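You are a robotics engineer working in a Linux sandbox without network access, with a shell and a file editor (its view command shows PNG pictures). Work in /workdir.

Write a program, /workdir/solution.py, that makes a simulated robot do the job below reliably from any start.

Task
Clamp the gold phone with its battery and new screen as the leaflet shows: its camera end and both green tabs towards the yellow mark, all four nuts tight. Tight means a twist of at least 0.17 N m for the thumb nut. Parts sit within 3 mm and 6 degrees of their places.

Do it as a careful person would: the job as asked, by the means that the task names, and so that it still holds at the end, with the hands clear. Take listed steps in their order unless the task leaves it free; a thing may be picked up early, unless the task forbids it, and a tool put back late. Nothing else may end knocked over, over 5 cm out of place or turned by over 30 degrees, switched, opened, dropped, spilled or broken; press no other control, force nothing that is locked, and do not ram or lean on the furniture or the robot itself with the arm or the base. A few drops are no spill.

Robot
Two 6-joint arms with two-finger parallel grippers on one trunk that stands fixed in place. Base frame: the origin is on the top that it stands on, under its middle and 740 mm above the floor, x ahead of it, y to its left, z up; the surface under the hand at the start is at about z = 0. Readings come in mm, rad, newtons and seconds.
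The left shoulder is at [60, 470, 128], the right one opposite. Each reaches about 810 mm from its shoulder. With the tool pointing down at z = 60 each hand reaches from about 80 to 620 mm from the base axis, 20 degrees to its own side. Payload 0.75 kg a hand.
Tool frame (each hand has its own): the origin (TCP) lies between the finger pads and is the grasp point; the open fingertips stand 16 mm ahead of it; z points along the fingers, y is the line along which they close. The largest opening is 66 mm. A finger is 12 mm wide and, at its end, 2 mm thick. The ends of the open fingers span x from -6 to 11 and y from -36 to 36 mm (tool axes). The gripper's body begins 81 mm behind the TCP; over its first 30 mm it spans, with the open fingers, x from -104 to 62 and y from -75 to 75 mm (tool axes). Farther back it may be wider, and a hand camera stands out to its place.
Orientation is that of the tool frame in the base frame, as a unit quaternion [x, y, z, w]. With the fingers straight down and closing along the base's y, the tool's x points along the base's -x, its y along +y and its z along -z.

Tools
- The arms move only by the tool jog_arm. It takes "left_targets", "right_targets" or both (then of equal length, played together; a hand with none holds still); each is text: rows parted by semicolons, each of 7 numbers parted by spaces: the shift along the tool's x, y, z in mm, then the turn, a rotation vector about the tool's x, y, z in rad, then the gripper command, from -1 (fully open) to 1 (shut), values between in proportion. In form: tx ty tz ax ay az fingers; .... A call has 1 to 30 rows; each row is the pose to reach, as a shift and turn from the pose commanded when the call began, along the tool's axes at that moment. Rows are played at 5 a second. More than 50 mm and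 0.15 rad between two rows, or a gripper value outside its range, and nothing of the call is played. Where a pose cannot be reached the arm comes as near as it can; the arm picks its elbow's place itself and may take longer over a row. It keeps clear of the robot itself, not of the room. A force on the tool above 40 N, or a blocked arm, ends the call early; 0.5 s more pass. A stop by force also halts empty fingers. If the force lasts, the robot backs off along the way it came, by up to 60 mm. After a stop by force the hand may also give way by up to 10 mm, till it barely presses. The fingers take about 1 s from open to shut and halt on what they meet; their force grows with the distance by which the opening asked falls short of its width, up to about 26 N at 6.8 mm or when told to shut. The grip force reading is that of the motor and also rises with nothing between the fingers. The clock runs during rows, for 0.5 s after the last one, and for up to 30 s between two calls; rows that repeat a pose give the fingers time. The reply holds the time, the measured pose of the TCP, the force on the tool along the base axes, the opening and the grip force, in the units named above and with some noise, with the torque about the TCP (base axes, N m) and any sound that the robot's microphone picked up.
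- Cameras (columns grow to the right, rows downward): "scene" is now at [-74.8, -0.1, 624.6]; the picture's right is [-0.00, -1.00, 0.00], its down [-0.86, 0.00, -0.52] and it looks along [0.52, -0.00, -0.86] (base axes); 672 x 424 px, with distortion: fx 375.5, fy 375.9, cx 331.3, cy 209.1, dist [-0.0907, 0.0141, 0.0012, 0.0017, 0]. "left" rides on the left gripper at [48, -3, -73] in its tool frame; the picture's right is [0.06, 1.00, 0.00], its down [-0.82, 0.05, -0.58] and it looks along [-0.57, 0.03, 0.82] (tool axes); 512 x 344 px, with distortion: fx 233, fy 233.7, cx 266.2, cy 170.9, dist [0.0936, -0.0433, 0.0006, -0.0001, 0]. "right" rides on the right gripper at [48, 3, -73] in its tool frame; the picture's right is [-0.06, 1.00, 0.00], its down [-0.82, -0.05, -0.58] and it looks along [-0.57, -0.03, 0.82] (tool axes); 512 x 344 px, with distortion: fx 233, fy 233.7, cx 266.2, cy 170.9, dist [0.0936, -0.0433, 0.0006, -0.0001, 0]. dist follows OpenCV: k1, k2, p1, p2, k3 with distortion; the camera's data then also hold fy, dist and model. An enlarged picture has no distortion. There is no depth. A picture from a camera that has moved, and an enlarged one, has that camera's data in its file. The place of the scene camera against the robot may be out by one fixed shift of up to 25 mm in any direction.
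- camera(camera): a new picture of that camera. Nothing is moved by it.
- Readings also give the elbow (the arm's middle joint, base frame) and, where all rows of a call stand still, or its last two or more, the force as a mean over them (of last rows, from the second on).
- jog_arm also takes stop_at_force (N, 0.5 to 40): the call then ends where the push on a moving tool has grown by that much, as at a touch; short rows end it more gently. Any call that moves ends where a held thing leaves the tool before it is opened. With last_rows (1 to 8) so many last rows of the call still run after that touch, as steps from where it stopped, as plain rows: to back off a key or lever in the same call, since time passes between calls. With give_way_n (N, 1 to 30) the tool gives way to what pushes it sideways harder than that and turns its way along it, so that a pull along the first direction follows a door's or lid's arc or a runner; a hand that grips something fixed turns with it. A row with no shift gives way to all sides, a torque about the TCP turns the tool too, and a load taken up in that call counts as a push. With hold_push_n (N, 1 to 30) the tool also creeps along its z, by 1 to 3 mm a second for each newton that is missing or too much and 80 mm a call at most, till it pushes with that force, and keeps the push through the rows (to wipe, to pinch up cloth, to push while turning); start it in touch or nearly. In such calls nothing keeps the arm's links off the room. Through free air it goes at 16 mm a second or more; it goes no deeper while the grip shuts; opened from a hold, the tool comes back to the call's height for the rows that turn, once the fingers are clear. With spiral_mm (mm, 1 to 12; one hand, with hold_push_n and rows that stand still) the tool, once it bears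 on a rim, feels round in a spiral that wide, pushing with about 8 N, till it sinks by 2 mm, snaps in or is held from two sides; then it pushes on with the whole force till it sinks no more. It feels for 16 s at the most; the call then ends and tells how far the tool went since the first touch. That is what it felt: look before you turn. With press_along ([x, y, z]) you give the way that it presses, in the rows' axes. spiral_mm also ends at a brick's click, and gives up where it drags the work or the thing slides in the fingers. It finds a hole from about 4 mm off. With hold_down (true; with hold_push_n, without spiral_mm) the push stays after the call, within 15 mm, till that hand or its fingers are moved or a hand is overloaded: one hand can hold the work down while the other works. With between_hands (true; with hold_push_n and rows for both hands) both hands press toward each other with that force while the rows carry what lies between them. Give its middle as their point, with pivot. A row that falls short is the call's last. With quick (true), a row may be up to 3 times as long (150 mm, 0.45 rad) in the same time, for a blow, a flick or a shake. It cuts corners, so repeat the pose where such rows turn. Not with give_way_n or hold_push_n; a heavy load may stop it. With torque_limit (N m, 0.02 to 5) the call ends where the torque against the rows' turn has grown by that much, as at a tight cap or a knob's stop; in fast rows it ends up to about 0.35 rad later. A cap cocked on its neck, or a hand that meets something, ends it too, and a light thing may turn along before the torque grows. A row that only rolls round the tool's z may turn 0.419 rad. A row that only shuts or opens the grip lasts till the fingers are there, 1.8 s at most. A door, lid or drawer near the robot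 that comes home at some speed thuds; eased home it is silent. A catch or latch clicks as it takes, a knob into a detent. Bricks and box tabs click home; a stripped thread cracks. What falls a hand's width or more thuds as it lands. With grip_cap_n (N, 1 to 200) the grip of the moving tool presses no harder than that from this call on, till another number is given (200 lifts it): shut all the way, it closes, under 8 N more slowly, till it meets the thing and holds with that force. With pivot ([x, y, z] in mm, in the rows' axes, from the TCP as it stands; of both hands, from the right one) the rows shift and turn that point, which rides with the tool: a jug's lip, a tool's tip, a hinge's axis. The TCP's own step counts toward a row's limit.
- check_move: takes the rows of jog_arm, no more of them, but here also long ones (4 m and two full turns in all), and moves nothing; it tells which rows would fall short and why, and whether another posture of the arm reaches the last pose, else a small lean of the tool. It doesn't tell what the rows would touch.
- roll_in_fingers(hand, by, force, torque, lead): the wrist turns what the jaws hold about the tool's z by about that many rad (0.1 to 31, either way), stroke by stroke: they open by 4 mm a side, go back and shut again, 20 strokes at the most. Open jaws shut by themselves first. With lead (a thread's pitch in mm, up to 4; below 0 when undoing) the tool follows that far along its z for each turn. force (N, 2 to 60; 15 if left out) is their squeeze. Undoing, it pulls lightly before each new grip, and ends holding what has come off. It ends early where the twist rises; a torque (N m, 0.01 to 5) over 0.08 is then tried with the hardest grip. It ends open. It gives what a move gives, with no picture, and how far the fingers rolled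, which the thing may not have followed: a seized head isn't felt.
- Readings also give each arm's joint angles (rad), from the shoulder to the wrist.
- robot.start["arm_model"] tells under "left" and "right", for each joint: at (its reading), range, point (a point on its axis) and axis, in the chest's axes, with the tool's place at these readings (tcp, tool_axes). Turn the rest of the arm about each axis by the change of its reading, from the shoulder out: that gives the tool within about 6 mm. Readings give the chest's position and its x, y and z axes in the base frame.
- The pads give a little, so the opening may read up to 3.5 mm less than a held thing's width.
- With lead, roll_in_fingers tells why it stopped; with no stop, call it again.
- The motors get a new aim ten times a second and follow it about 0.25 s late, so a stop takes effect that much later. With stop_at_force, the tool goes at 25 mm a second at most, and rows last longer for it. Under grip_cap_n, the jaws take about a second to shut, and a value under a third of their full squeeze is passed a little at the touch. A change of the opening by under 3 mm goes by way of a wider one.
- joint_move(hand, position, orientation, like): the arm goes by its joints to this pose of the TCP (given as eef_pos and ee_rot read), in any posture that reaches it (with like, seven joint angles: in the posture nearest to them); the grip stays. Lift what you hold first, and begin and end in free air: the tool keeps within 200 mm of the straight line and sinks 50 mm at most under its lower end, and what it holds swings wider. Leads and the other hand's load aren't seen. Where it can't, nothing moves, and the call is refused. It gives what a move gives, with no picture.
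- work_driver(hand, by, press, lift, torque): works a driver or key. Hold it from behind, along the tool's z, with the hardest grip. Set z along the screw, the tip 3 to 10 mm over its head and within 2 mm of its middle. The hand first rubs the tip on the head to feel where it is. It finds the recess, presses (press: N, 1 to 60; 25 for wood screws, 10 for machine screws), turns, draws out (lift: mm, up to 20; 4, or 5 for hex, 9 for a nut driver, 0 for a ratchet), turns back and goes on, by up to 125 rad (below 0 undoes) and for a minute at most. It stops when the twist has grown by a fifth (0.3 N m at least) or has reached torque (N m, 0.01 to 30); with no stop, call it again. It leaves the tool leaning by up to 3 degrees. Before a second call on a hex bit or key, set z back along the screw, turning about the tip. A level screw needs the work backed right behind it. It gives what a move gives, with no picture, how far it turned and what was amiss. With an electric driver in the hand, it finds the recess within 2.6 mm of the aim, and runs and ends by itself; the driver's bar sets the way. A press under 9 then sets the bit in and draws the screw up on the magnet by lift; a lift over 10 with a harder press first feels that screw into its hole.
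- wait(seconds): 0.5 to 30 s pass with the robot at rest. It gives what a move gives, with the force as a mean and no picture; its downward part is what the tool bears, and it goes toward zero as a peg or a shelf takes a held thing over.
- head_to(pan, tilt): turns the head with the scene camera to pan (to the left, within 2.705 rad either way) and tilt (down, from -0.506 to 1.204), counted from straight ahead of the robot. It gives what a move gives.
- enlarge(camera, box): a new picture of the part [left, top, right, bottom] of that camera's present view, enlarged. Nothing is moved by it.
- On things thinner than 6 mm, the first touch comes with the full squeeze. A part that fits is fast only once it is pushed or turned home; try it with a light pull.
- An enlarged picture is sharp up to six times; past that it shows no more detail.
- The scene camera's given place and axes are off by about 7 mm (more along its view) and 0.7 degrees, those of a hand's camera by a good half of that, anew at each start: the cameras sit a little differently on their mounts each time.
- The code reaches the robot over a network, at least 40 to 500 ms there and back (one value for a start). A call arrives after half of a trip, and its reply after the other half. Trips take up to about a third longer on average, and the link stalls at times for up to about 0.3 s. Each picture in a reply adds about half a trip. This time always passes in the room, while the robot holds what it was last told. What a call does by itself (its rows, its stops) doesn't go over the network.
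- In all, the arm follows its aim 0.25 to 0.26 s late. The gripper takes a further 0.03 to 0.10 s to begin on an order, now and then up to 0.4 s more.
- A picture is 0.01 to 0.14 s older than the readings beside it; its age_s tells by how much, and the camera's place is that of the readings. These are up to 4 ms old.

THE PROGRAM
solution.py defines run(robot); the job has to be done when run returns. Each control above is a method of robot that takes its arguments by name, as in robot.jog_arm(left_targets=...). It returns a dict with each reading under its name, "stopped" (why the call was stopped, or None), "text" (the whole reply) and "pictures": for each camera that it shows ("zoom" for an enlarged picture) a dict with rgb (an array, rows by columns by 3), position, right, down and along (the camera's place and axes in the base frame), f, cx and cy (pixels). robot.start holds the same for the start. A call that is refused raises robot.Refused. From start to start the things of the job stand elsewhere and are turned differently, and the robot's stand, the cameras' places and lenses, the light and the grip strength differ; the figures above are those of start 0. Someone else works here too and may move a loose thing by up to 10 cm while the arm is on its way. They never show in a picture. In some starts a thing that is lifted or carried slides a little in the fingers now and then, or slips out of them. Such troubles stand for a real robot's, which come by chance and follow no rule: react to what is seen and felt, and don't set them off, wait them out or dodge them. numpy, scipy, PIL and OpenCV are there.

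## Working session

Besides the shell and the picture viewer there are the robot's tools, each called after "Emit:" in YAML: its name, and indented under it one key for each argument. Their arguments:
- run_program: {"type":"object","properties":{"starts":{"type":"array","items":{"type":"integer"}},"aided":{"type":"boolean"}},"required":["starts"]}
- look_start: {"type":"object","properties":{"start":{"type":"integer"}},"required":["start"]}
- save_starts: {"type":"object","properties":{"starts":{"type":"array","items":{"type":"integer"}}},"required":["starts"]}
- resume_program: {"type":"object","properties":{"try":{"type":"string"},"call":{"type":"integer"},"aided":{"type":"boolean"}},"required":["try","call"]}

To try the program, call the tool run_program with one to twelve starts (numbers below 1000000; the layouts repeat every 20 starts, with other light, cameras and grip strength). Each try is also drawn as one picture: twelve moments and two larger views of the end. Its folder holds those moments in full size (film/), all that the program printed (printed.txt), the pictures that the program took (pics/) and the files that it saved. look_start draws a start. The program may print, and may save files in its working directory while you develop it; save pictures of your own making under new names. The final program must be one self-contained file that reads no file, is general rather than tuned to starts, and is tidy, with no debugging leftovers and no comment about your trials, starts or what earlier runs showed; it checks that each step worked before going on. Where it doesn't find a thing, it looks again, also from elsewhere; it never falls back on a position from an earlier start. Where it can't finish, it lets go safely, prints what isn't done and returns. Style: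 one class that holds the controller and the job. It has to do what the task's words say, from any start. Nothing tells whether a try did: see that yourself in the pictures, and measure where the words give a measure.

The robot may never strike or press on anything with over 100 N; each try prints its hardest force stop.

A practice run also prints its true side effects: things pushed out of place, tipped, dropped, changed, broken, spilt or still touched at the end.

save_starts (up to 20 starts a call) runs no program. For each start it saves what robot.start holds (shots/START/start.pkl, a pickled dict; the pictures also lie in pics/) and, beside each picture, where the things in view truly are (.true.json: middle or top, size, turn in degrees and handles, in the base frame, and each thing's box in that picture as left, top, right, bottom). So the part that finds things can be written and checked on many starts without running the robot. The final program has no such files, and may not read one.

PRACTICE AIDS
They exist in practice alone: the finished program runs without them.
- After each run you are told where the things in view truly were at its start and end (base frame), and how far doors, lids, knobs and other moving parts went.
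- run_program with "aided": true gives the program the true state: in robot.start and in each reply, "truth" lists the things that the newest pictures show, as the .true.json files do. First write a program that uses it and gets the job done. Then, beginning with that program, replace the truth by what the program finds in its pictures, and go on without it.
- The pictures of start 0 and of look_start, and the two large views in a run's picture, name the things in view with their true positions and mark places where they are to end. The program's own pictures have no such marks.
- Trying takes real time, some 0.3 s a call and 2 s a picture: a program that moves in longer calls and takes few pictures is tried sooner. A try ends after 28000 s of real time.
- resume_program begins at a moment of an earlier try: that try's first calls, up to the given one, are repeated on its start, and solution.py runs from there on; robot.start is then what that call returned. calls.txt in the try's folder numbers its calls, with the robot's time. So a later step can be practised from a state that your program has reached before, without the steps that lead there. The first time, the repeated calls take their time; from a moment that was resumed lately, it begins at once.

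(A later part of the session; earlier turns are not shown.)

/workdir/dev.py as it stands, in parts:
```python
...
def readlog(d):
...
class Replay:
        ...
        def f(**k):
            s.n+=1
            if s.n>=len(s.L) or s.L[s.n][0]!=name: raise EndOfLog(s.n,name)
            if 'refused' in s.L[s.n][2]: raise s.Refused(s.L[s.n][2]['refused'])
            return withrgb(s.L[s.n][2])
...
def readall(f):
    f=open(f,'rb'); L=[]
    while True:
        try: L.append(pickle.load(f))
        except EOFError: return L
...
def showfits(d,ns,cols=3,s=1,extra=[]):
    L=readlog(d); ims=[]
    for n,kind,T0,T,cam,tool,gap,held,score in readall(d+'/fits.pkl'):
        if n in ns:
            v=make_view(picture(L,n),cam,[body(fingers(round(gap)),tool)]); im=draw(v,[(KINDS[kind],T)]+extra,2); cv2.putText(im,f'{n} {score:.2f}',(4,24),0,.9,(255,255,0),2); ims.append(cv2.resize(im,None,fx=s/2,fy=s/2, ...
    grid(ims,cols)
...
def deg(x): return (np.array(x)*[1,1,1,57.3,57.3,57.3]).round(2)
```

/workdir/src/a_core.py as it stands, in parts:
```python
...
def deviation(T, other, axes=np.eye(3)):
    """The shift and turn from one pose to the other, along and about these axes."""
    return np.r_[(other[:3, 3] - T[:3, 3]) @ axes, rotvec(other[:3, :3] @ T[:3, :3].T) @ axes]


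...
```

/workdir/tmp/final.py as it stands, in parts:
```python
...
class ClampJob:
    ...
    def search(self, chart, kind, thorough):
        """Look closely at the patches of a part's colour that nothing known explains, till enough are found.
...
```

```bash
cd /workdir && grep -h 'STROKE\|CURVE\|NUT\|SETBACK\|STOPPED\|PLAN\|^\[.*\] \[' runs/019_start7/dev.txt | cut -c1-300 | sed 's/the commanded pose.*//; s/ q \[.*\] None//'
```

```text
[20 48s 1.0m] CAL left True 8 [ 0.    0.2  -0.18  1.06  2.78  0.21] [ 6.5 -3.7  0.2 -0.3  0.1 -0.6] [360.32  47.8    0.41]
[37 94s 2.0m] CAL right True 16 [ 0.14 -0.1   0.24  0.16  0.69 -1.52] [ 1.   1.1 -2.2  0.3 -0.2 -0.4] [366.21  52.04   0.31]
[60 103s 2.8m] PLAN 11 cross bar left cost 0.61 at [ 239. -107.   11.] tilt 2 lean 17 15 seat
[90 170s 4.0m] PLAN 14 buffer ring left cost 0.07 at [206. 170.   0.] tilt 0 lean 0 0 seat
[111 208s 4.9m] PLAN 17 thumb nut left cost 0.0 at [238.  11.   8.] tilt 0 lean 0 0 seat
[145 268s 6.5m] STROKE left nut z 78.44 turned 5.49 tq 0.03 0.12 F [-1.6, 1.2, 0.7] dz -0.67
[154 285s 7.0m] STROKE left nut z 76.61 turned 5.49 tq -0.01 0.09 F [-1.4, 1.8, 0.1] dz -0.67
[163 302s 7.6m] STROKE left nut z 75.99 turned 5.49 tq -0.04 0.08 F [2.4, -4.0, -0.7] dz -0.68
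[172 319s 8.1m] STROKE left nut z 75.19 turned 5.49 tq -0.02 0.14 F [0.4, -1.0, -0.9] dz -0.85
[181 335s 8.6m] STROKE left nut z 74.25 turned 5.49 tq 0.04 0.09 F [-1.7, 3.3, -0.3] dz -0.95
[188 348s 9.0m] STROKE left nut z 73.25 turned 5.49 tq -0.03 0.11 F [-4.2, 5.5, -0.2] dz -0.61
STOPPED 196 stopped in row 15 (left hand): the torque grew by the amount asked; 
[196 363s 9.5m] STROKE left nut z 71.82 turned 5.43 tq -0.03 -0.28 F [-2.1, 1.9, 0.4] dz -0.68 q [ 0.84  0.65  1.05 -0.02  1.39 -2.68] stopped in row 15 (left hand): the torque grew by the amount asked; 
[196 363s 9.5m] ["left joints allow a turn about the tool's z of: [0.349, -5.585]", 'stopped in row 15 (left hand): the torque grew by the amount asked; 
STOPPED 206 stopped in row 2 (left hand): the torque grew by the amount asked; 
[206 377s 9.8m] STROKE left nut z 71.67 turned 0.06 tq 0.07 -0.41 F [3.5, -3.2, 1.3] dz 0.26 q [ 0.84  0.65  1.05 -0.02  1.39  2.69] stopped in row 2 (left hand): the torque grew by the amount asked; 
[206 377s 9.8m] ["left joints allow a turn about the tool's z of: [5.76, -0.349]", 'stopped in row 2 (left hand): the torque grew by the amount asked; 
STOPPED 221 stopped in row 2 (left hand): the held thing left the tool; 
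[221 392s 10.5m] CURVE [(0.12, 0.32), (0.21, 0.44), (0.31, 0.48), (0.42, 0.25), (0.51, 0.7), (0.62, 0.28), (0.72, 0.4), (0.81, 0.34), (0.92, 0.4), (1.0, 0.82), (1.1, 0.9), (1.22, 0.21), (1.32, 0.19), (1.42, -0.01)]
STOPPED 231 stopped in row 3 (left hand): the torque grew by the amount asked; 
[231 408s 10.9m] STROKE left nut z 71.8 turned 0.48 tq -0.12 -0.08 F [-1.2, 2.3, -0.1] dz 0.09 q [ 0.84  0.63  1.1  -0.02  1.37  2.27] stopped in row 3 (left hand): the torque grew by the amount asked; 
[231 408s 10.9m] ["left joints allow a turn about the tool's z of: [5.236, -0.698]", 'stopped in row 3 (left hand): the torque grew by the amount asked; 
STOPPED 245 stopped in row 2 (left hand): the held thing left the tool; 
[246 423s 11.4m] CURVE [(0.55, 0.5), (0.65, 0.45), (0.75, 0.39), (0.85, 0.14), (0.95, 0.23), (1.05, 0.32), (1.14, 0.71), (1.25, 0.35), (1.36, -0.07), (1.46, 0.07), (1.55, 0.18), (1.65, 0.29), (1.76, -0.09), (1.84, 0.11)]
STOPPED 256 stopped in row 12 (left hand): the torque grew by the amount asked; 
[256 443s 12.0m] STROKE left nut z 71.67 turned 4.12 tq -0.05 -0.07 F [1.7, -1.1, 0.9] dz -0.64 q [ 0.88  0.61  1.1  -0.03  1.39 -1.37] stopped in row 12 (left hand): the torque grew by the amount asked; 
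[256 443s 12.0m] ["left joints allow a turn about the tool's z of: [1.571, -4.363]", 'stopped in row 12 (left hand): the torque grew by the amount asked; 
STOPPED 262 stopped in row 9 (left hand): the force on the tool passed its limit at 40 N (the readings are from after the stop); 
[263 453s 12.3m] SETBACK in settle stopped in row 9 (left hand): the force on the tool passed its limit at 40 N (the readings are from after the stop); 
STOPPED 274 stopped in row 3 (left hand): the torque grew by the amount asked; 
[274 474s 12.7m] STROKE left nut z 71.43 turned 0.55 tq 0.03 -0.17 F [-1.8, 1.1, 0.0] dz 0.13 q [ 0.83  0.66  1.03 -0.    1.39  2.2 ] stopped in row 3 (left hand): the torque grew by the amount asked; 
[274 474s 12.7m] ["left joints allow a turn about the tool's z of: [5.236, -0.698]", 'stops so far: 1, the hardest at 40 N', 'stopped in row 3 (left hand): the torque grew by the amount asked; 
STOPPED 284 stopped in row 2 (left hand): the held thing left the tool; 
[289 489s 13.2m] CURVE [(0.61, 0.44), (0.71, 0.37), (0.82, 0.27), (0.92, 0.35), (1.02, 0.34), (1.11, 0.62), (1.22, 0.17), (1.32, 0.24), (1.42, 0.01), (1.51, 0.08), (1.61, 0.12), (1.71, 0.1), (1.81, 0.06), (1.9, 0.09)]
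STOPPED 299 stopped in row 3 (left hand): the torque grew by the amount asked; 
[299 505s 13.8m] STROKE left nut z 71.73 turned 0.52 tq 0.04 -0.16 F [-1.0, 1.8, 0.2] dz 0.25 q [ 0.83  0.64  1.06 -0.02  1.38  2.22] stopped in row 3 (left hand): the torque grew by the amount asked; 
[299 505s 13.8m] ["left joints allow a turn about the tool's z of: [5.236, -0.698]", 'stops so far: 1, the hardest at 40 N', 'stopped in row 3 (left hand): the torque grew by the amount asked; 
STOPPED 304 stopped in row 2 (left hand): the held thing left the tool; 
[314 520s 14.4m] CURVE [(0.6, 0.41), (0.69, 0.58), (0.81, 0.01), (0.91, 0.0), (1.0, 0.07), (1.11, 0.07), (1.2, 0.11), (1.31, 0.07), (1.41, 0.08), (1.51, 0.04), (1.6, 0.11), (1.71, 0.1), (1.8, 0.08), (1.9, 0.09)]
[324 541s 15.2m] STROKE left nut z 72.33 turned 5.49 tq -0.06 0.1 F [-4.4, -2.4, 2.7] dz -2.11
[333 564s 16.1m] STROKE left nut z 73.63 turned 5.48 tq -0.2 0.06 F [9.3, -1.6, 3.3] dz 4.03
STOPPED 342 stopped in row 2 (left hand): the torque grew by the amount asked; 
[342 578s 16.5m] STROKE left nut z 72.6 turned 0.07 tq -0.05 -0.39 F [2.5, -1.6, -0.2] dz 0.07 q [ 0.82  0.66  1.04 -0.02  1.38  2.68] stopped in row 2 (left hand): the torque grew by the amount asked; 
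[342 578s 16.5m] ["left joints allow a turn about the tool's z of: [5.76, -0.349]", 'stops so far: 1, the hardest at 40 N', 'stopped in row 2 (left hand): the torque grew by the amount asked; 
STOPPED 350 stopped in row 2 (left hand): the held thing left the tool; 
[357 593s 17.1m] CURVE [(0.12, 0.43), (0.23, 0.41), (0.33, 0.42), (0.41, 0.92), (0.53, 0.11), (0.63, 0.15), (0.74, -0.05), (0.83, 0.09), (0.93, 0.08), (1.03, 0.06), (1.13, 0.06), (1.23, 0.06), (1.33, 0.07), (1.43, 0.1)]
STOPPED 367 stopped in row 2 (left hand): the torque grew by the amount asked; 
[367 609s 17.7m] STROKE left nut z 71.96 turned 0.07 tq -0.02 -0.59 F [4.4, -3.9, 0.1] dz -0.24 q [ 0.83  0.66  1.05 -0.05  1.37  2.68] stopped in row 2 (left hand): the torque grew by the amount asked; 
[367 609s 17.7m] ["left joints allow a turn about the tool's z of: [5.76, -0.349]", 'stops so far: 1, the hardest at 40 N', 'stopped in row 2 (left hand): the torque grew by the amount asked; 
STOPPED 379 stopped in row 2 (left hand): the held thing left the tool; 
[382 624s 18.3m] CURVE [(0.12, 0.68), (0.22, 0.22), (0.33, 0.31), (0.42, 0.38), (0.51, 0.78), (0.62, 0.32), (0.74, -0.05), (0.83, 0.01), (0.93, 0.11), (1.03, 0.13), (1.13, -0.02), (1.22, 0.07), (1.33, 0.06), (1.43, 0.12)]
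STOPPED 392 stopped in row 2 (left hand): the torque grew by the amount asked; 
[392 640s 18.8m] STROKE left nut z 72.63 turned 0.02 tq 0.03 -0.37 F [0.7, 0.0, 0.1] dz 0.18 q [ 0.82  0.65  1.05 -0.02  1.38  2.72] stopped in row 2 (left hand): the torque grew by the amount asked; 
[392 640s 18.8m] ["left joints allow a turn about the tool's z of: [5.76, -0.175]", 'stops so far: 1, the hardest at 40 N', 'stopped in row 2 (left hand): the torque grew by the amount asked; 
STOPPED 399 stopped in row 2 (left hand): the held thing left the tool; 
[407 655s 19.3m] CURVE [(0.09, 0.3), (0.19, 0.31), (0.28, 0.54), (0.4, 0.09), (0.5, 0.15), (0.6, -0.04), (0.69, 0.09), (0.79, 0.06), (0.89, 0.07), (0.99, 0.12), (1.08, 0.1), (1.19, 0.08), (1.28, 0.08), (1.39, 0.09)]
STOPPED 417 stopped in row 2 (left hand): the torque grew by the amount asked; 
[417 669s 19.6m] STROKE left nut z 73.0 turned 0.04 tq 0.04 -0.38 F [1.3, -0.2, -0.3] dz -0.11 q [ 0.81  0.63  1.07 -0.02  1.37  2.7 ] stopped in row 2 (left hand): the torque grew by the amount asked; 
[417 669s 19.6m] ["left joints allow a turn about the tool's z of: [5.76, -0.349]", 'stops so far: 1, the hardest at 40 N', 'stopped in row 2 (left hand): the torque grew by the amount asked; 
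STOPPED 425 stopped in row 2 (left hand): the held thing left the tool; 
[432 684s 20.1m] CURVE [(0.11, 0.3), (0.21, 0.33), (0.31, 0.34), (0.41, 0.48), (0.53, 0.03), (0.62, 0.14), (0.72, -0.02), (0.81, 0.09), (0.91, 0.05), (1.01, 0.07), (1.11, 0.1), (1.21, 0.1), (1.31, 0.09), (1.41, 0.09)]
STOPPED 442 stopped in row 2 (left hand): the torque grew by the amount asked; 
[442 699s 20.4m] STROKE left nut z 72.22 turned 0.07 tq 0.03 -0.32 F [4.5, -2.4, -0.6] dz 0.34 q [ 0.82  0.63  1.08 -0.03  1.36  2.68] stopped in row 2 (left hand): the torque grew by the amount asked; 
[442 699s 20.4m] ["left joints allow a turn about the tool's z of: [5.76, -0.349]", 'stops so far: 1, the hardest at 40 N', 'stopped in row 2 (left hand): the torque grew by the amount asked; 
STOPPED 450 stopped in row 2 (left hand): the held thing left the tool; 
[457 714s 21.0m] CURVE [(0.13, 0.33), (0.23, 0.42), (0.33, 0.41), (0.44, -0.02), (0.54, 0.0), (0.64, 0.22), (0.73, -0.06), (0.83, 0.06), (0.92, 0.06), (1.03, 0.09), (1.12, 0.11), (1.22, 0.12), (1.32, 0.11), (1.42, 0.09)]
STOPPED 467 stopped in row 2 (left hand): the torque grew by the amount asked; 
[467 729s 21.3m] STROKE left nut z 72.18 turned 0.06 tq -0.01 -0.27 F [-0.9, 1.9, -0.6] dz -0.02 q [ 0.81  0.62  1.1  -0.03  1.37  2.69] stopped in row 2 (left hand): the torque grew by the amount asked; 
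[467 729s 21.3m] ["left joints allow a turn about the tool's z of: [5.76, -0.349]", 'stops so far: 1, the hardest at 40 N', 'stopped in row 2 (left hand): the torque grew by the amount asked; 
[482 743s 21.9m] CURVE [(0.13, 0.28), (0.23, 0.19), (0.34, 0.14), (0.43, 0.08), (0.53, 0.36), (0.62, 0.49), (0.72, 0.48), (0.83, 0.35), (0.92, 0.31), (1.03, 0.24), (1.13, 0.24), (1.23, -0.08), (1.31, 0.84), (1.43, 0.26)]
[487 748s 21.9m] NUT END 71.7
```

```bash
cd /workdir && sed -n '/^\[315 /,$p' runs/019_start5/dev.txt | cut -c1-150 | grep -v '\] \['; cat > tmp/x.py <<'E'
exec(open('/workdir/dev.py').read())
d='runs/019_start5'; L=readlog(d)
for n in list(range(208,216))+list(range(322,355)):
    r=L[n][2]
    if 'left_eef_pos' in r: print(n,L[n][0],r['left_eef_pos'],r['left_finger_gap'],r['left_gripper_force'],r['left_torque'],r['left_wrist_force'],r['left_joint angles'][-1])
F=[f[0] for f in readall(d+'/fits.pkl')]
showfits(d,[f for f in F if f>=300][-5:]+[218],3,1)
E
python3 tmp/x.py
```

```text
[315 679s 15.9m] STROKE left nut z 74.63 turned 5.49 tq 0.02 0.08 F [-8.6, 10.5, 0.1] dz -0.92 q [ 0.86  0.9   0.56  0.07  1.66 -2.72] None
[319 685s 16.0m]   sight thumb nut score 0.7 n 48 [ 0.2 -0.1 -1.3  0.1  0.1 -0. ]
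[322 695s 16.1m]   settle True 3 miss [ 0.51 -0.2   0.37] trim [ 0.81 -0.27  0.03]
[323 697s 16.2m]   fingers 0 gap 22.7 force 13.3
STOPPED 324 stopped in row 15 (left hand): the torque grew by the amount asked; the commanded pose is now the measured one
[324 703s 16.5m] STROKE left nut z 73.31 turned 5.43 tq 0.0 -0.17 F [0.5, 0.7, -0.2] dz 0.1 q [ 0.86  0.91  0.55  0.06  1.65 -2.66] stopped in row 15 
[329 709s 16.6m]   sight thumb nut score 0.71 n 50 [ 0.   0.1 -0.7 -0.2 -0.2  0. ]
[332 719s 16.7m]   settle False 3 miss [-0.02 -1.66 -3.42] trim [0.71 1.16 0.43]
[333 721s 16.8m]   fingers 0 gap 24.1 force 13.6
STOPPED 334 stopped in row 7 (left hand): the torque grew by the amount asked; the commanded pose is now the measured one
[334 724s 16.9m] STROKE left nut z 72.6 turned 2.03 tq 0.02 -0.01 F [-2.5, 4.7, 0.8] dz 0.09 q [0.88 0.91 0.57 0.07 1.71 0.74] stopped in row 7 (left 
[335 726s 17.0m]   fingers 0 gap 0.0 force 23.1
[349 741s 17.6m] CURVE [(2.11, 0.06), (2.21, 0.13), (2.31, 0.09), (2.41, 0.15), (2.51, 0.13), (2.61, 0.14), (2.71, 0.17), (2.81, 0.21), (2.91, 0.18), 
[354 748s 17.8m]   sight thumb nut score 0.17 n 9 [-0.   0.  -0.1 -0.1  0.   0. ]
[354 748s 17.8m] SETBACK in advance the thumb nut is not on its stud
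[359 751s 18.0m] SURVEY 20
[359 751s 18.0m] END
208 jog_arm [320.4, 26.8, 96.1] 22.7 14.7 [0.11, 0.12, 0.05] [1.7, -3.2, 0.6] 2.768
209 jog_arm [318.6, 23.6, 96.3] 23.1 12.0 [0.01, 0.1, -0.11] [0.5, -2.6, 0.2] 2.021
210 jog_arm [318.6, 23.5, 96.3] 22.7 28.3 [-0.12, -0.19, -0.03] [-0.8, -0.5, -0.1] 2.025
211 jog_arm [317.9, 23.1, 96.2] 22.7 28.3 [-0.16, -0.08, 0.21] [-1.7, 0.5, -0.9] 1.948
212 jog_arm [317.4, 23.1, 96.2] 22.5 27.5 [-0.17, -0.1, 0.44] [-1.1, -2.1, -0.1] 1.852
213 jog_arm [317.0, 23.4, 96.2] 22.5 26.5 [-0.15, -0.06, 0.52] [-0.3, -2.5, -0.4] 1.756
214 jog_arm [317.2, 24.5, 96.4] 40.5 0.1 [-0.06, -0.03, 0.1] [-0.4, -0.9, -1.0] 1.737
215 jog_arm [317.2, 24.5, 96.4] 40.5 0.2 [-0.03, 0.04, 0.08] [-0.4, -0.1, 0.1] 1.737
322 jog_arm [424.8, 26.4, 96.1] 39.5 0.0 [0.09, 0.01, -0.01] [6.9, -8.4, 1.9] 2.768
323 jog_arm [424.4, 26.4, 95.9] 22.7 13.3 [0.07, 0.19, 0.0] [8.5, -9.8, 3.9] 2.768
324 jog_arm [428.4, 25.4, 95.9] 22.9 14.7 [0.08, 0.01, -0.17] [0.5, 0.7, -0.2] -2.663
325 jog_arm [427.6, 26.3, 97.1] 39.9 0.1 [-0.08, -0.03, -0.09] [-7.8, 9.3, -2.9] -2.656
326 jog_arm [427.7, 26.2, 97.2] 39.9 0.0 [-0.11, 0.01, -0.08] [-7.3, 9.0, -1.0] -2.656
327 joint_move [428.7, 25.5, 97.1] 39.9 0.0 [0.03, 0.09, -0.03] [5.7, -7.2, 2.1] -2.656
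328 jog_arm [427.7, 26.6, 94.4] 39.9 0.1 [0.1, 0.03, -0.07] [5.7, -6.5, 1.0] 2.742
330 jog_arm [424.7, 25.6, 93.5] 39.9 0.1 [0.05, 0.0, 0.04] [1.9, -2.3, 0.2] 2.772
331 jog_arm [424.0, 27.3, 98.2] 39.9 0.1 [-0.08, -0.08, 0.01] [-7.5, 7.7, -3.1] 2.763
332 jog_arm [424.4, 25.1, 91.7] 39.9 0.1 [-0.1, 0.0, 0.03] [3.1, -3.8, -0.4] 2.765
333 jog_arm [424.8, 25.4, 91.5] 24.1 13.6 [0.05, 0.1, 0.02] [8.9, -10.0, 3.6] 2.765
334 jog_arm [407.8, 29.8, 91.9] 3.6 4.1 [0.03, -0.01, -0.01] [-2.5, 4.7, 0.8] 0.738
335 jog_arm [407.7, 31.9, 91.8] 0.0 23.1 [0.06, -0.07, 0.03] [-2.8, 4.6, 3.9] 0.742
336 jog_arm [407.8, 32.4, 91.8] 0.0 23.2 [0.15, 0.12, 0.06] [3.9, -4.1, 6.8] 0.654
337 jog_arm [408.0, 32.8, 91.9] 0.0 22.5 [-0.07, 0.02, 0.13] [-3.7, 4.4, 4.1] 0.557
338 jog_arm [408.2, 33.3, 91.9] 0.0 22.7 [0.03, 0.07, 0.09] [2.1, -1.3, 6.9] 0.456
339 jog_arm [408.6, 33.9, 92.2] 0.0 23.6 [-0.17, -0.03, 0.15] [-10.5, 13.2, 0.6] 0.356
340 jog_arm [408.8, 34.4, 92.2] 0.0 22.7 [-0.09, -0.07, 0.13] [-9.4, 13.1, -1.1] 0.253
341 jog_arm [409.1, 34.7, 92.0] 0.0 22.1 [0.18, 0.19, 0.14] [2.9, -0.7, 8.3] 0.159
342 jog_arm [409.5, 35.2, 92.1] 0.0 22.6 [-0.07, -0.08, 0.17] [-12.5, 17.8, -3.0] 0.054
343 jog_arm [409.8, 36.1, 92.2] 0.0 23.3 [-0.18, -0.06, 0.21] [-3.8, 7.9, 6.1] -0.045
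344 jog_arm [409.9, 36.5, 92.2] 0.0 22.3 [-0.12, -0.08, 0.18] [-16.0, 21.2, -1.0] -0.143
345 jog_arm [410.2, 37.0, 92.4] 0.0 22.2 [0.09, 0.04, 0.16] [-0.9, 4.7, 6.6] -0.243
346 jog_arm [410.6, 37.7, 92.4] 0.0 22.2 [-0.19, -0.04, 0.16] [-11.4, 17.6, 2.9] -0.344
347 jog_arm [411.0, 38.2, 92.6] 0.0 22.2 [-0.17, 0.01, 0.16] [-14.9, 19.2, -1.1] -0.445
348 jog_arm [411.5, 38.8, 92.8] 0.0 22.2 [0.07, 0.18, 0.11] [-8.3, 13.5, 1.4] -0.548
349 jog_arm [412.0, 39.3, 92.8] 0.0 22.3 [0.2, 0.13, 0.1] [2.0, 1.4, 9.2] -0.648
350 jog_arm [398.7, 33.0, 94.2] 37.6 0.1 [0.32, 0.1, 0.24] [-8.9, 10.3, 7.9] -0.646
351 jog_arm [398.8, 32.8, 94.2] 37.6 0.1 [0.27, 0.08, 0.26] [-10.4, 9.9, 7.7] -0.646
352 joint_move [398.0, 33.0, 94.3] 39.3 0.0 [-0.1, -0.11, 0.04] [5.6, -7.1, 4.5] -0.646
353 jog_arm [396.1, 31.4, 96.4] 39.9 0.0 [-0.01, 0.05, -0.08] [-1.7, 3.5, -1.4] 2.742
```

View /workdir/tmp/a.png

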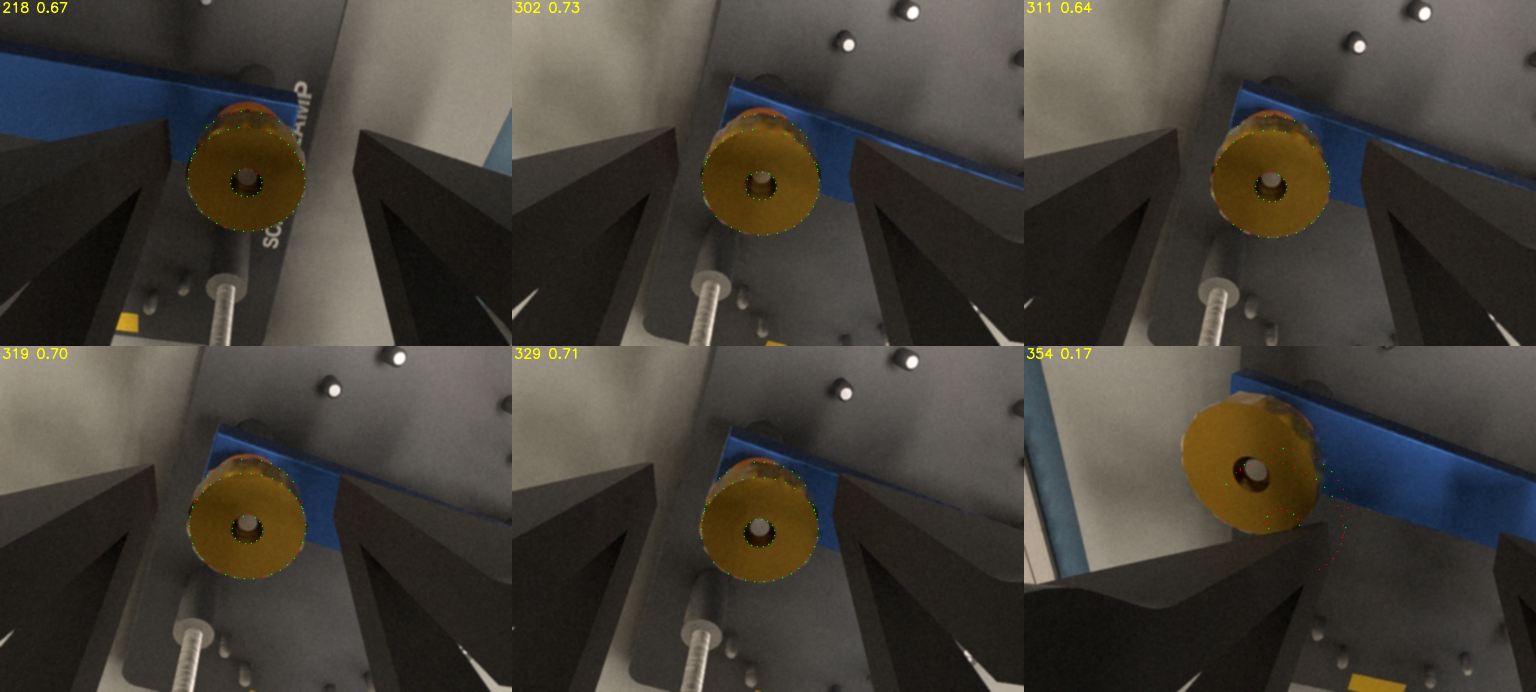

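```bash
cd /workdir && cat > sum.sh <<'E'
#!/bin/bash
# sum.sh run start [from-call] [to-call]
python3 - "$@" <<'P'
import sys,re,glob
d=glob.glob(f'/workdir/runs/{int(sys.argv[1]):03d}_start{sys.argv[2]}')[0]
a=int(sys.argv[3]) if len(sys.argv)>3 else None; b=int(sys.argv[4]) if len(sys.argv)>4 else 1e9
n=0; line=''
for l in open(d+'/dev.txt'):
    m=re.match(r'\[(\d+) (\d+)s [^\]]*\] *(.*)',l); t=m.group(3) if m else l.strip(); n=int(m.group(1)) if m else n
    t=re.sub(r' +',' ',t).replace('[ ','[').replace(' ]',']').replace('; the commanded pose is now the measured one','')
    if a is not None:
        if a<=n<=b: print(n,t[:170])
        continue
    if t.startswith('PLAN'): print(line); line=f'{n} {m.group(2)}s '+re.sub(r'PLAN (\d+) (\w+ )?(\w+) (l|r)\w+ cost',r'\1 \3 \4',t).replace('tilt ','t').replace('lean ','L').replace('at ','').replace('seat','').replace('.]',']').replace('. ',' ')
    elif t.startswith('sight'): line+=' s'+re.search(r'score 0?(\S+)',t).group(1)
    elif t.startswith('sink'): line+=' v' if 'True' in t else ' X'
    elif t.startswith('STROKE'): line+=' o'
    elif t.startswith('SETBACK'): line+=f' <{n} '+t[11:70]+'>'
    elif t.startswith(('SURVEY','GAVE','TIGHT','END','Trace','REFUSED')): line+=f' {t[:60]}'+(f' {n} {m.group(2)}s' if t=='END' else '')
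print(line)
P
E
chmod +x sum.sh; for s in 0 2 3 12 14; do echo "== $s"; ./sum.sh 19 $s | cut -c1-330; done; python3 - <<'E'
exec(open('/workdir/dev.py').read())
import collections
c=collections.Counter()
for d in glob.glob('runs/019*'):
    for n,a,r in readlog(d):
        for l in r.get('text','').split('\n'):
            if not l.startswith(('left','right','chest','head','time','stopped','taken','stops')) and 'times;' not in l: c[d[-7:]+l[:80]]+=1
print(c)
E
```

```text
== 0
 SURVEY 20
60 116s 0 stop r 0.05 [372 -149 7] t1 L1 0  s.0 <63 advance the corner stop is not where it was> SURVEY 20
68 156s 0 stop r 0.05 [465 -135 7] t1 L1 0  s.74 s.74 v s.68 v s.73
89 201s 1 stop r 0.14 [438 -395 -1] t1 L1 0  s.77 s.74 v s.7 v s.68
108 246s 2 stop l 0.06 [171 96 -1] t0 L0 0  s.86 s.83 v s.87 X s.83
129 294s 3 stop r 3.05 [330 -231 7] t1 L1 0 [130 -40 -1] s.83 s.72
143 331s 3 stop l 0.02 [130 -40 -1] t0 L0 0  s.91 s.77 v s.82 v s.86
164 378s 4 ml 0.09 [280 409 15] t0 L0 0  s.94 s.95 v s.89 X v s.79 v s.85 X v s.87 v s.74 v s.82 v s.78 X s.73 X s.75 X s.69 X s.67 X s.69 <253 insert the silicone mat does not go in> s.73 SURVEY 20
262 569s 4 ml 1.09 [278 409 16] t0 L0 0  s.92 s.96 v s.92 v v v s.91
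281 608s 5 phone l 0.03 [280 255 16] t0 L0 0  s.73 s.6 v s.59 v v v s.89
302 649s 6 battery l 0.05 [375 254 15] t0 L0 0  s.88 s.88 v s.95 s.0 <322 seat the battery does not sit as it should> SURVEY 20 <333 plan no battery is found within reach> SURVEY 20 END 344 729s
== 2
 SURVEY 20
64 113s 0 stop r 0.04 [455 -416 1] t1 L1 0  s.88 s.8 v s.82 v s.78
82 166s 1 stop r 0.01 [363 -381 9] t1 L1 0  s.83 s.86 v s.81 v s.8
101 201s 2 stop l 0.21 [108 -108 1] t0 L0 0  s.82 s.82 X s.82 v s.83 v s.85
129 257s 3 stop r 2.03 [428 -326 9] t1 L1 0  s.79 s.8 v s.79 v s.78
153 320s 4 ml 0.09 [229 359 17] t0 L0 0  s.96 s.95 v s.94 v v v s.85
178 372s 5 phone l 0.03 [227 204 18] t2 L2 0  s.84 s.86 v s.83 v X v s.81 v s.81 v s.8 X v s.83 v s.82 v X X s.84 X s.84 v s.78 v X v s.85 v s.81 X X s.83 <278 insert the gold phone does not go in> s.86 SURVEY 20
287 609s 5 phone l 1.02 [228 206 17] t0 L0 0  s.81 s.88 v s.82 v X v s.81 v s.81 v v X s.63
323 675s 6 battery l 0.04 [323 205 17] t0 L0 0  s.98 s.83 v s.93 s.0 <342 seat the battery does not sit as it should> SURVEY 20 END 353 727s
== 3
 SURVEY 20
62 122s 0 stop r 0.04 [213 -212 8] t1 L1 0  s.8 s.81 v s.8 v s.75
81 185s 1 stop r 0.03 [446 -339 8] t1 L1 0  s.78 s.78 v s.76 v s.73
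101 226s 2 stop r 1.59 [440 -147 8] t1 L15 15  s.85 s.76 v s.77 v s.69
123 278s 3 stop r 8.84 [391 -399 12] t89 L29 60 [132 77 3] s.91 s.73
137 319s 3 stop l 0.02 [130 80 -0] t0 L0 0  s.93
142 334s 3 stop l 0.02 [133 70 2] t1 L1 0  s.88 s.75 v s.8 v s.71
162 373s 4 ml 0.08 [227 361 16] t0 L0 0  s.96 <171 seat stopped in row 10 (left hand): the held thing left the> SURVEY 20 <180 plan no silicone mat is found within reach> SURVEY 20 <182 plan no silicone mat is found within reach> SURVEY 20 <184 plan no silicone mat is found within reach> SURVEY 20 <186 plan no silicone mat is fo
== 12
 SURVEY 20
61 114s 0 stop r 0.01 [235 -252 9] t1 L1 0  s.87 s.85 X s.82 v s.79 v s.78
88 188s 1 stop r 0.14 [314 -215 9] t1 L1 0  s.87 s.75 v s.75 v s.81
109 231s 2 stop r 3.05 [346 -272 9] t1 L1 0 [130 -40 1] s.86 s.85
121 258s 2 stop l 0.02 [130 -40 1] t0 L0 0  s.89 s.78 X s.78 v s.77 v s.82
147 312s 3 stop r 23.03 [220 -353 13] t90 L1 90 [123 -28 13] s.89 s.74
162 350s 3 stop r 8.68 [123 -28 13] t90 L30 60 [133 -42 4] s.91 s.75
177 387s 3 stop l 0.03 [130 -40 1] t0 L0 0  s.95
183 405s 3 stop l 0.03 [137 -47 0] t1 L1 0  s.9 s.78 X s.8 v s.81 v s.85
211 458s 4 ml 0.09 [283 410 17] t0 L0 0  s.96 s.92 v s.92 v v v s.89
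232 499s 5 phone l 0.03 [282 255 17] t0 L0 0  s.89 s.87 v s.82 v v v s.66
254 543s 6 battery l 0.05 [377 254 17] t0 L0 0  s.81 s.91 v s.85 s.0 <272 seat the battery does not sit as it should> SURVEY 20 <283 plan no battery is found within reach> SURVEY 20 <294 plan no battery is found within reach> SURVEY 20 <305 plan no battery is found within reach> SURVEY 20 <316 plan no battery is found within rea
== 14
 SURVEY 20
58 103s 0 stop r 0.03 [499 -251 9] t1 L1 0  s.81 s.83 v s.83 v s.76
77 152s 1 stop r 0.03 [443 -158 9] t1 L1 0  s.75 s.84 v s.81 v s.77
97 187s 2 stop l 0.05 [127 -94 1] t0 L0 0  s.84 s.71 v s.68 v s.91
118 228s 3 stop r 3.07 [427 -444 1] t1 L1 0 [130 20 0] s.86 s.8
133 264s 3 stop l 0.03 [130 20 0] t0 L0 0  s.87 s.72 v s.72 v s.83
155 309s 4 ml 0.21 [278 359 17] t0 L0 0  s.98 <162 pick stopped in row 5 (left hand): the held thing left the > SURVEY 20
170 338s 4 ml 1.21 [276 359 19] t0 L0 0  s.97
172 344s 4 ml 1.21 [264 357 16] t0 L0 0  s.98 s.88 v s.87 v v X s.89
194 386s 5 phone l 0.14 [276 204 18] t2 L2 0  s.71 s.64 v s.58 v X v s.58 v v v s.64
226 453s 6 battery l 0.3 [372 203 17] t1 L1 0  s.86 <235 seat stopped in row 19 (left hand): the held thing left the> SURVEY 20 <248 plan no battery is found within reach> SURVEY 20 <254 plan no battery is found within reach> SURVEY 20 <260 plan no battery is found within reach> SURVEY 20 <266 plan no battery is found within rea
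Counter({'_start3heard: thud': 1})
```

```bash
cd /workdir && cat > tmp/x.py <<'E'
exec(open('/workdir/dev.py').read())
for d in sorted(glob.glob('runs/019*')):
    print(d, end=': '); last=None
    for n,kind,T0,T,cam,tool,gap,held,score in readall(d+'/fits.pkl'):
        if held:
            dv=deg(deviation(T0,T,tool[:3,:3]))
            if not last or abs(dv[[0,2]]).max()>1.2 or abs(dv[4])>2.5: print(f"{'' if last else kind.split()[-1][:3]}[{dv[0]:.1f},{dv[2]:.1f},{dv[4]:.0f}]",end=' ')
        last=held
    print()
for d,ns in (('runs/019_start3',range(166,172)),('runs/019_start14',list(range(158,163))+list(range(230,236)))):
    L=readlog(d)
    for n in ns:
        r=L[n][2]
        if 'left_eef_pos' in r: print(n,r['time_s'],r['left_eef_pos'],r['left_finger_gap'],r['left_gripper_force'],len(L[n][1].get('left_targets','').split(';')),(r['stopped'] or '')[:20])
E
python3 tmp/x.py
```

```text
runs/019_start0: sto[-0.0,0.3,-0] sto[-0.4,0.6,-0] sto[-0.2,0.3,-0] sto[0.3,0.2,-0] sto[-0.7,0.2,-0] mat[-0.7,-0.3,0] [-0.6,-2.6,-1] [-2.3,-1.5,1] [0.6,0.8,9] [-0.0,0.7,7] [2.1,-0.2,5] [-0.2,0.3,5] mat[-0.4,-0.0,0] [-0.2,-0.1,-3] pho[-0.5,0.1,-0] bat[0.9,-1.3,2] 
runs/019_start12: sto[-0.1,0.1,0] sto[-0.6,-0.1,-0] sto[0.2,-0.2,0] sto[-0.2,0.4,-0] sto[-0.1,0.1,0] sto[0.4,-0.4,0] sto[0.6,0.6,0] mat[-0.2,-0.1,0] pho[-0.2,0.1,-0] bat[1.1,0.2,-1] 
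runs/019_start14: sto[-0.5,-0.1,-0] sto[0.1,0.1,0] sto[0.3,1.9,2] sto[1.3,-0.3,0] sto[-2.3,0.7,-0] mat[-0.6,0.4,0] pho[0.3,-0.0,0] 
runs/019_start2: sto[-0.4,0.2,-0] sto[-0.5,0.2,-0] sto[0.2,0.9,0] sto[0.2,0.2,-0] mat[-1.0,-0.3,1] pho[0.3,0.1,0] [-0.7,-0.7,-7] [-0.4,-0.4,-4] [-0.4,-0.4,-4] [0.2,0.1,3] pho[-0.3,0.4,-0] [-0.6,-0.7,-7] bat[-0.3,0.5,-1] 
runs/019_start3: sto[0.4,1.5,1] sto[-0.7,0.5,1] sto[0.1,-0.2,1] sto[-0.2,0.3,-0] sto[-0.1,0.4,-0] 
runs/019_start5: bar[0.1,0.9,-1] rin[-0.3,-1.2,-3] [0.6,-0.4,4] nut[0.8,-0.2,1] rin[-0.1,0.3,-0] nut[0.1,-0.1,-0] 
runs/019_start7: bar[0.4,-1.8,-0] [-3.5,0.3,-1] rin[0.3,0.6,-5] nut[0.5,-0.1,0] 
166 382.6 [225.6, 359.0, 33.8] 65.9 0.0 5 
167 385.3 [227.8, 358.7, 35.7] 65.9 0.1 9 
168 387.1 [228.3, 359.1, 35.8] 57.5 8.3 2 
169 388.9 [228.8, 358.2, 60.9] 57.5 8.2 5 
170 391.7 [271.2, 230.8, 164.6] 42.0 0.0 21 stopped in row 10 (l
171 392.7 [270.4, 232.8, 164.2] 22.1 0.0 1 
158 315.6 [278.7, 361.0, 38.8] 65.9 0.0 8 
159 317.2 [279.2, 361.3, 33.7] 65.9 0.0 5 
160 318.9 [279.4, 361.2, 33.9] 57.6 7.4 2 
161 321.3 [281.2, 359.6, 62.4] 37.8 0.1 5 stopped in row 5 (le
162 322.2 [281.0, 359.4, 62.4] 25.6 0.0 1 
230 461.3 [372.9, 206.2, 32.0] 56.0 0.0 5 
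231 463.8 [374.0, 204.2, 34.8] 56.0 0.0 9 
232 465.6 [374.3, 204.7, 35.0] 43.2 10.5 2 
233 467.3 [375.9, 203.5, 61.8] 43.2 10.4 5 
234 471.6 [370.3, -12.6, 66.2] 29.1 0.1 23 stopped in row 19 (l
235 472.5 [369.8, -12.0, 66.7] 13.1 0.0 1 
```

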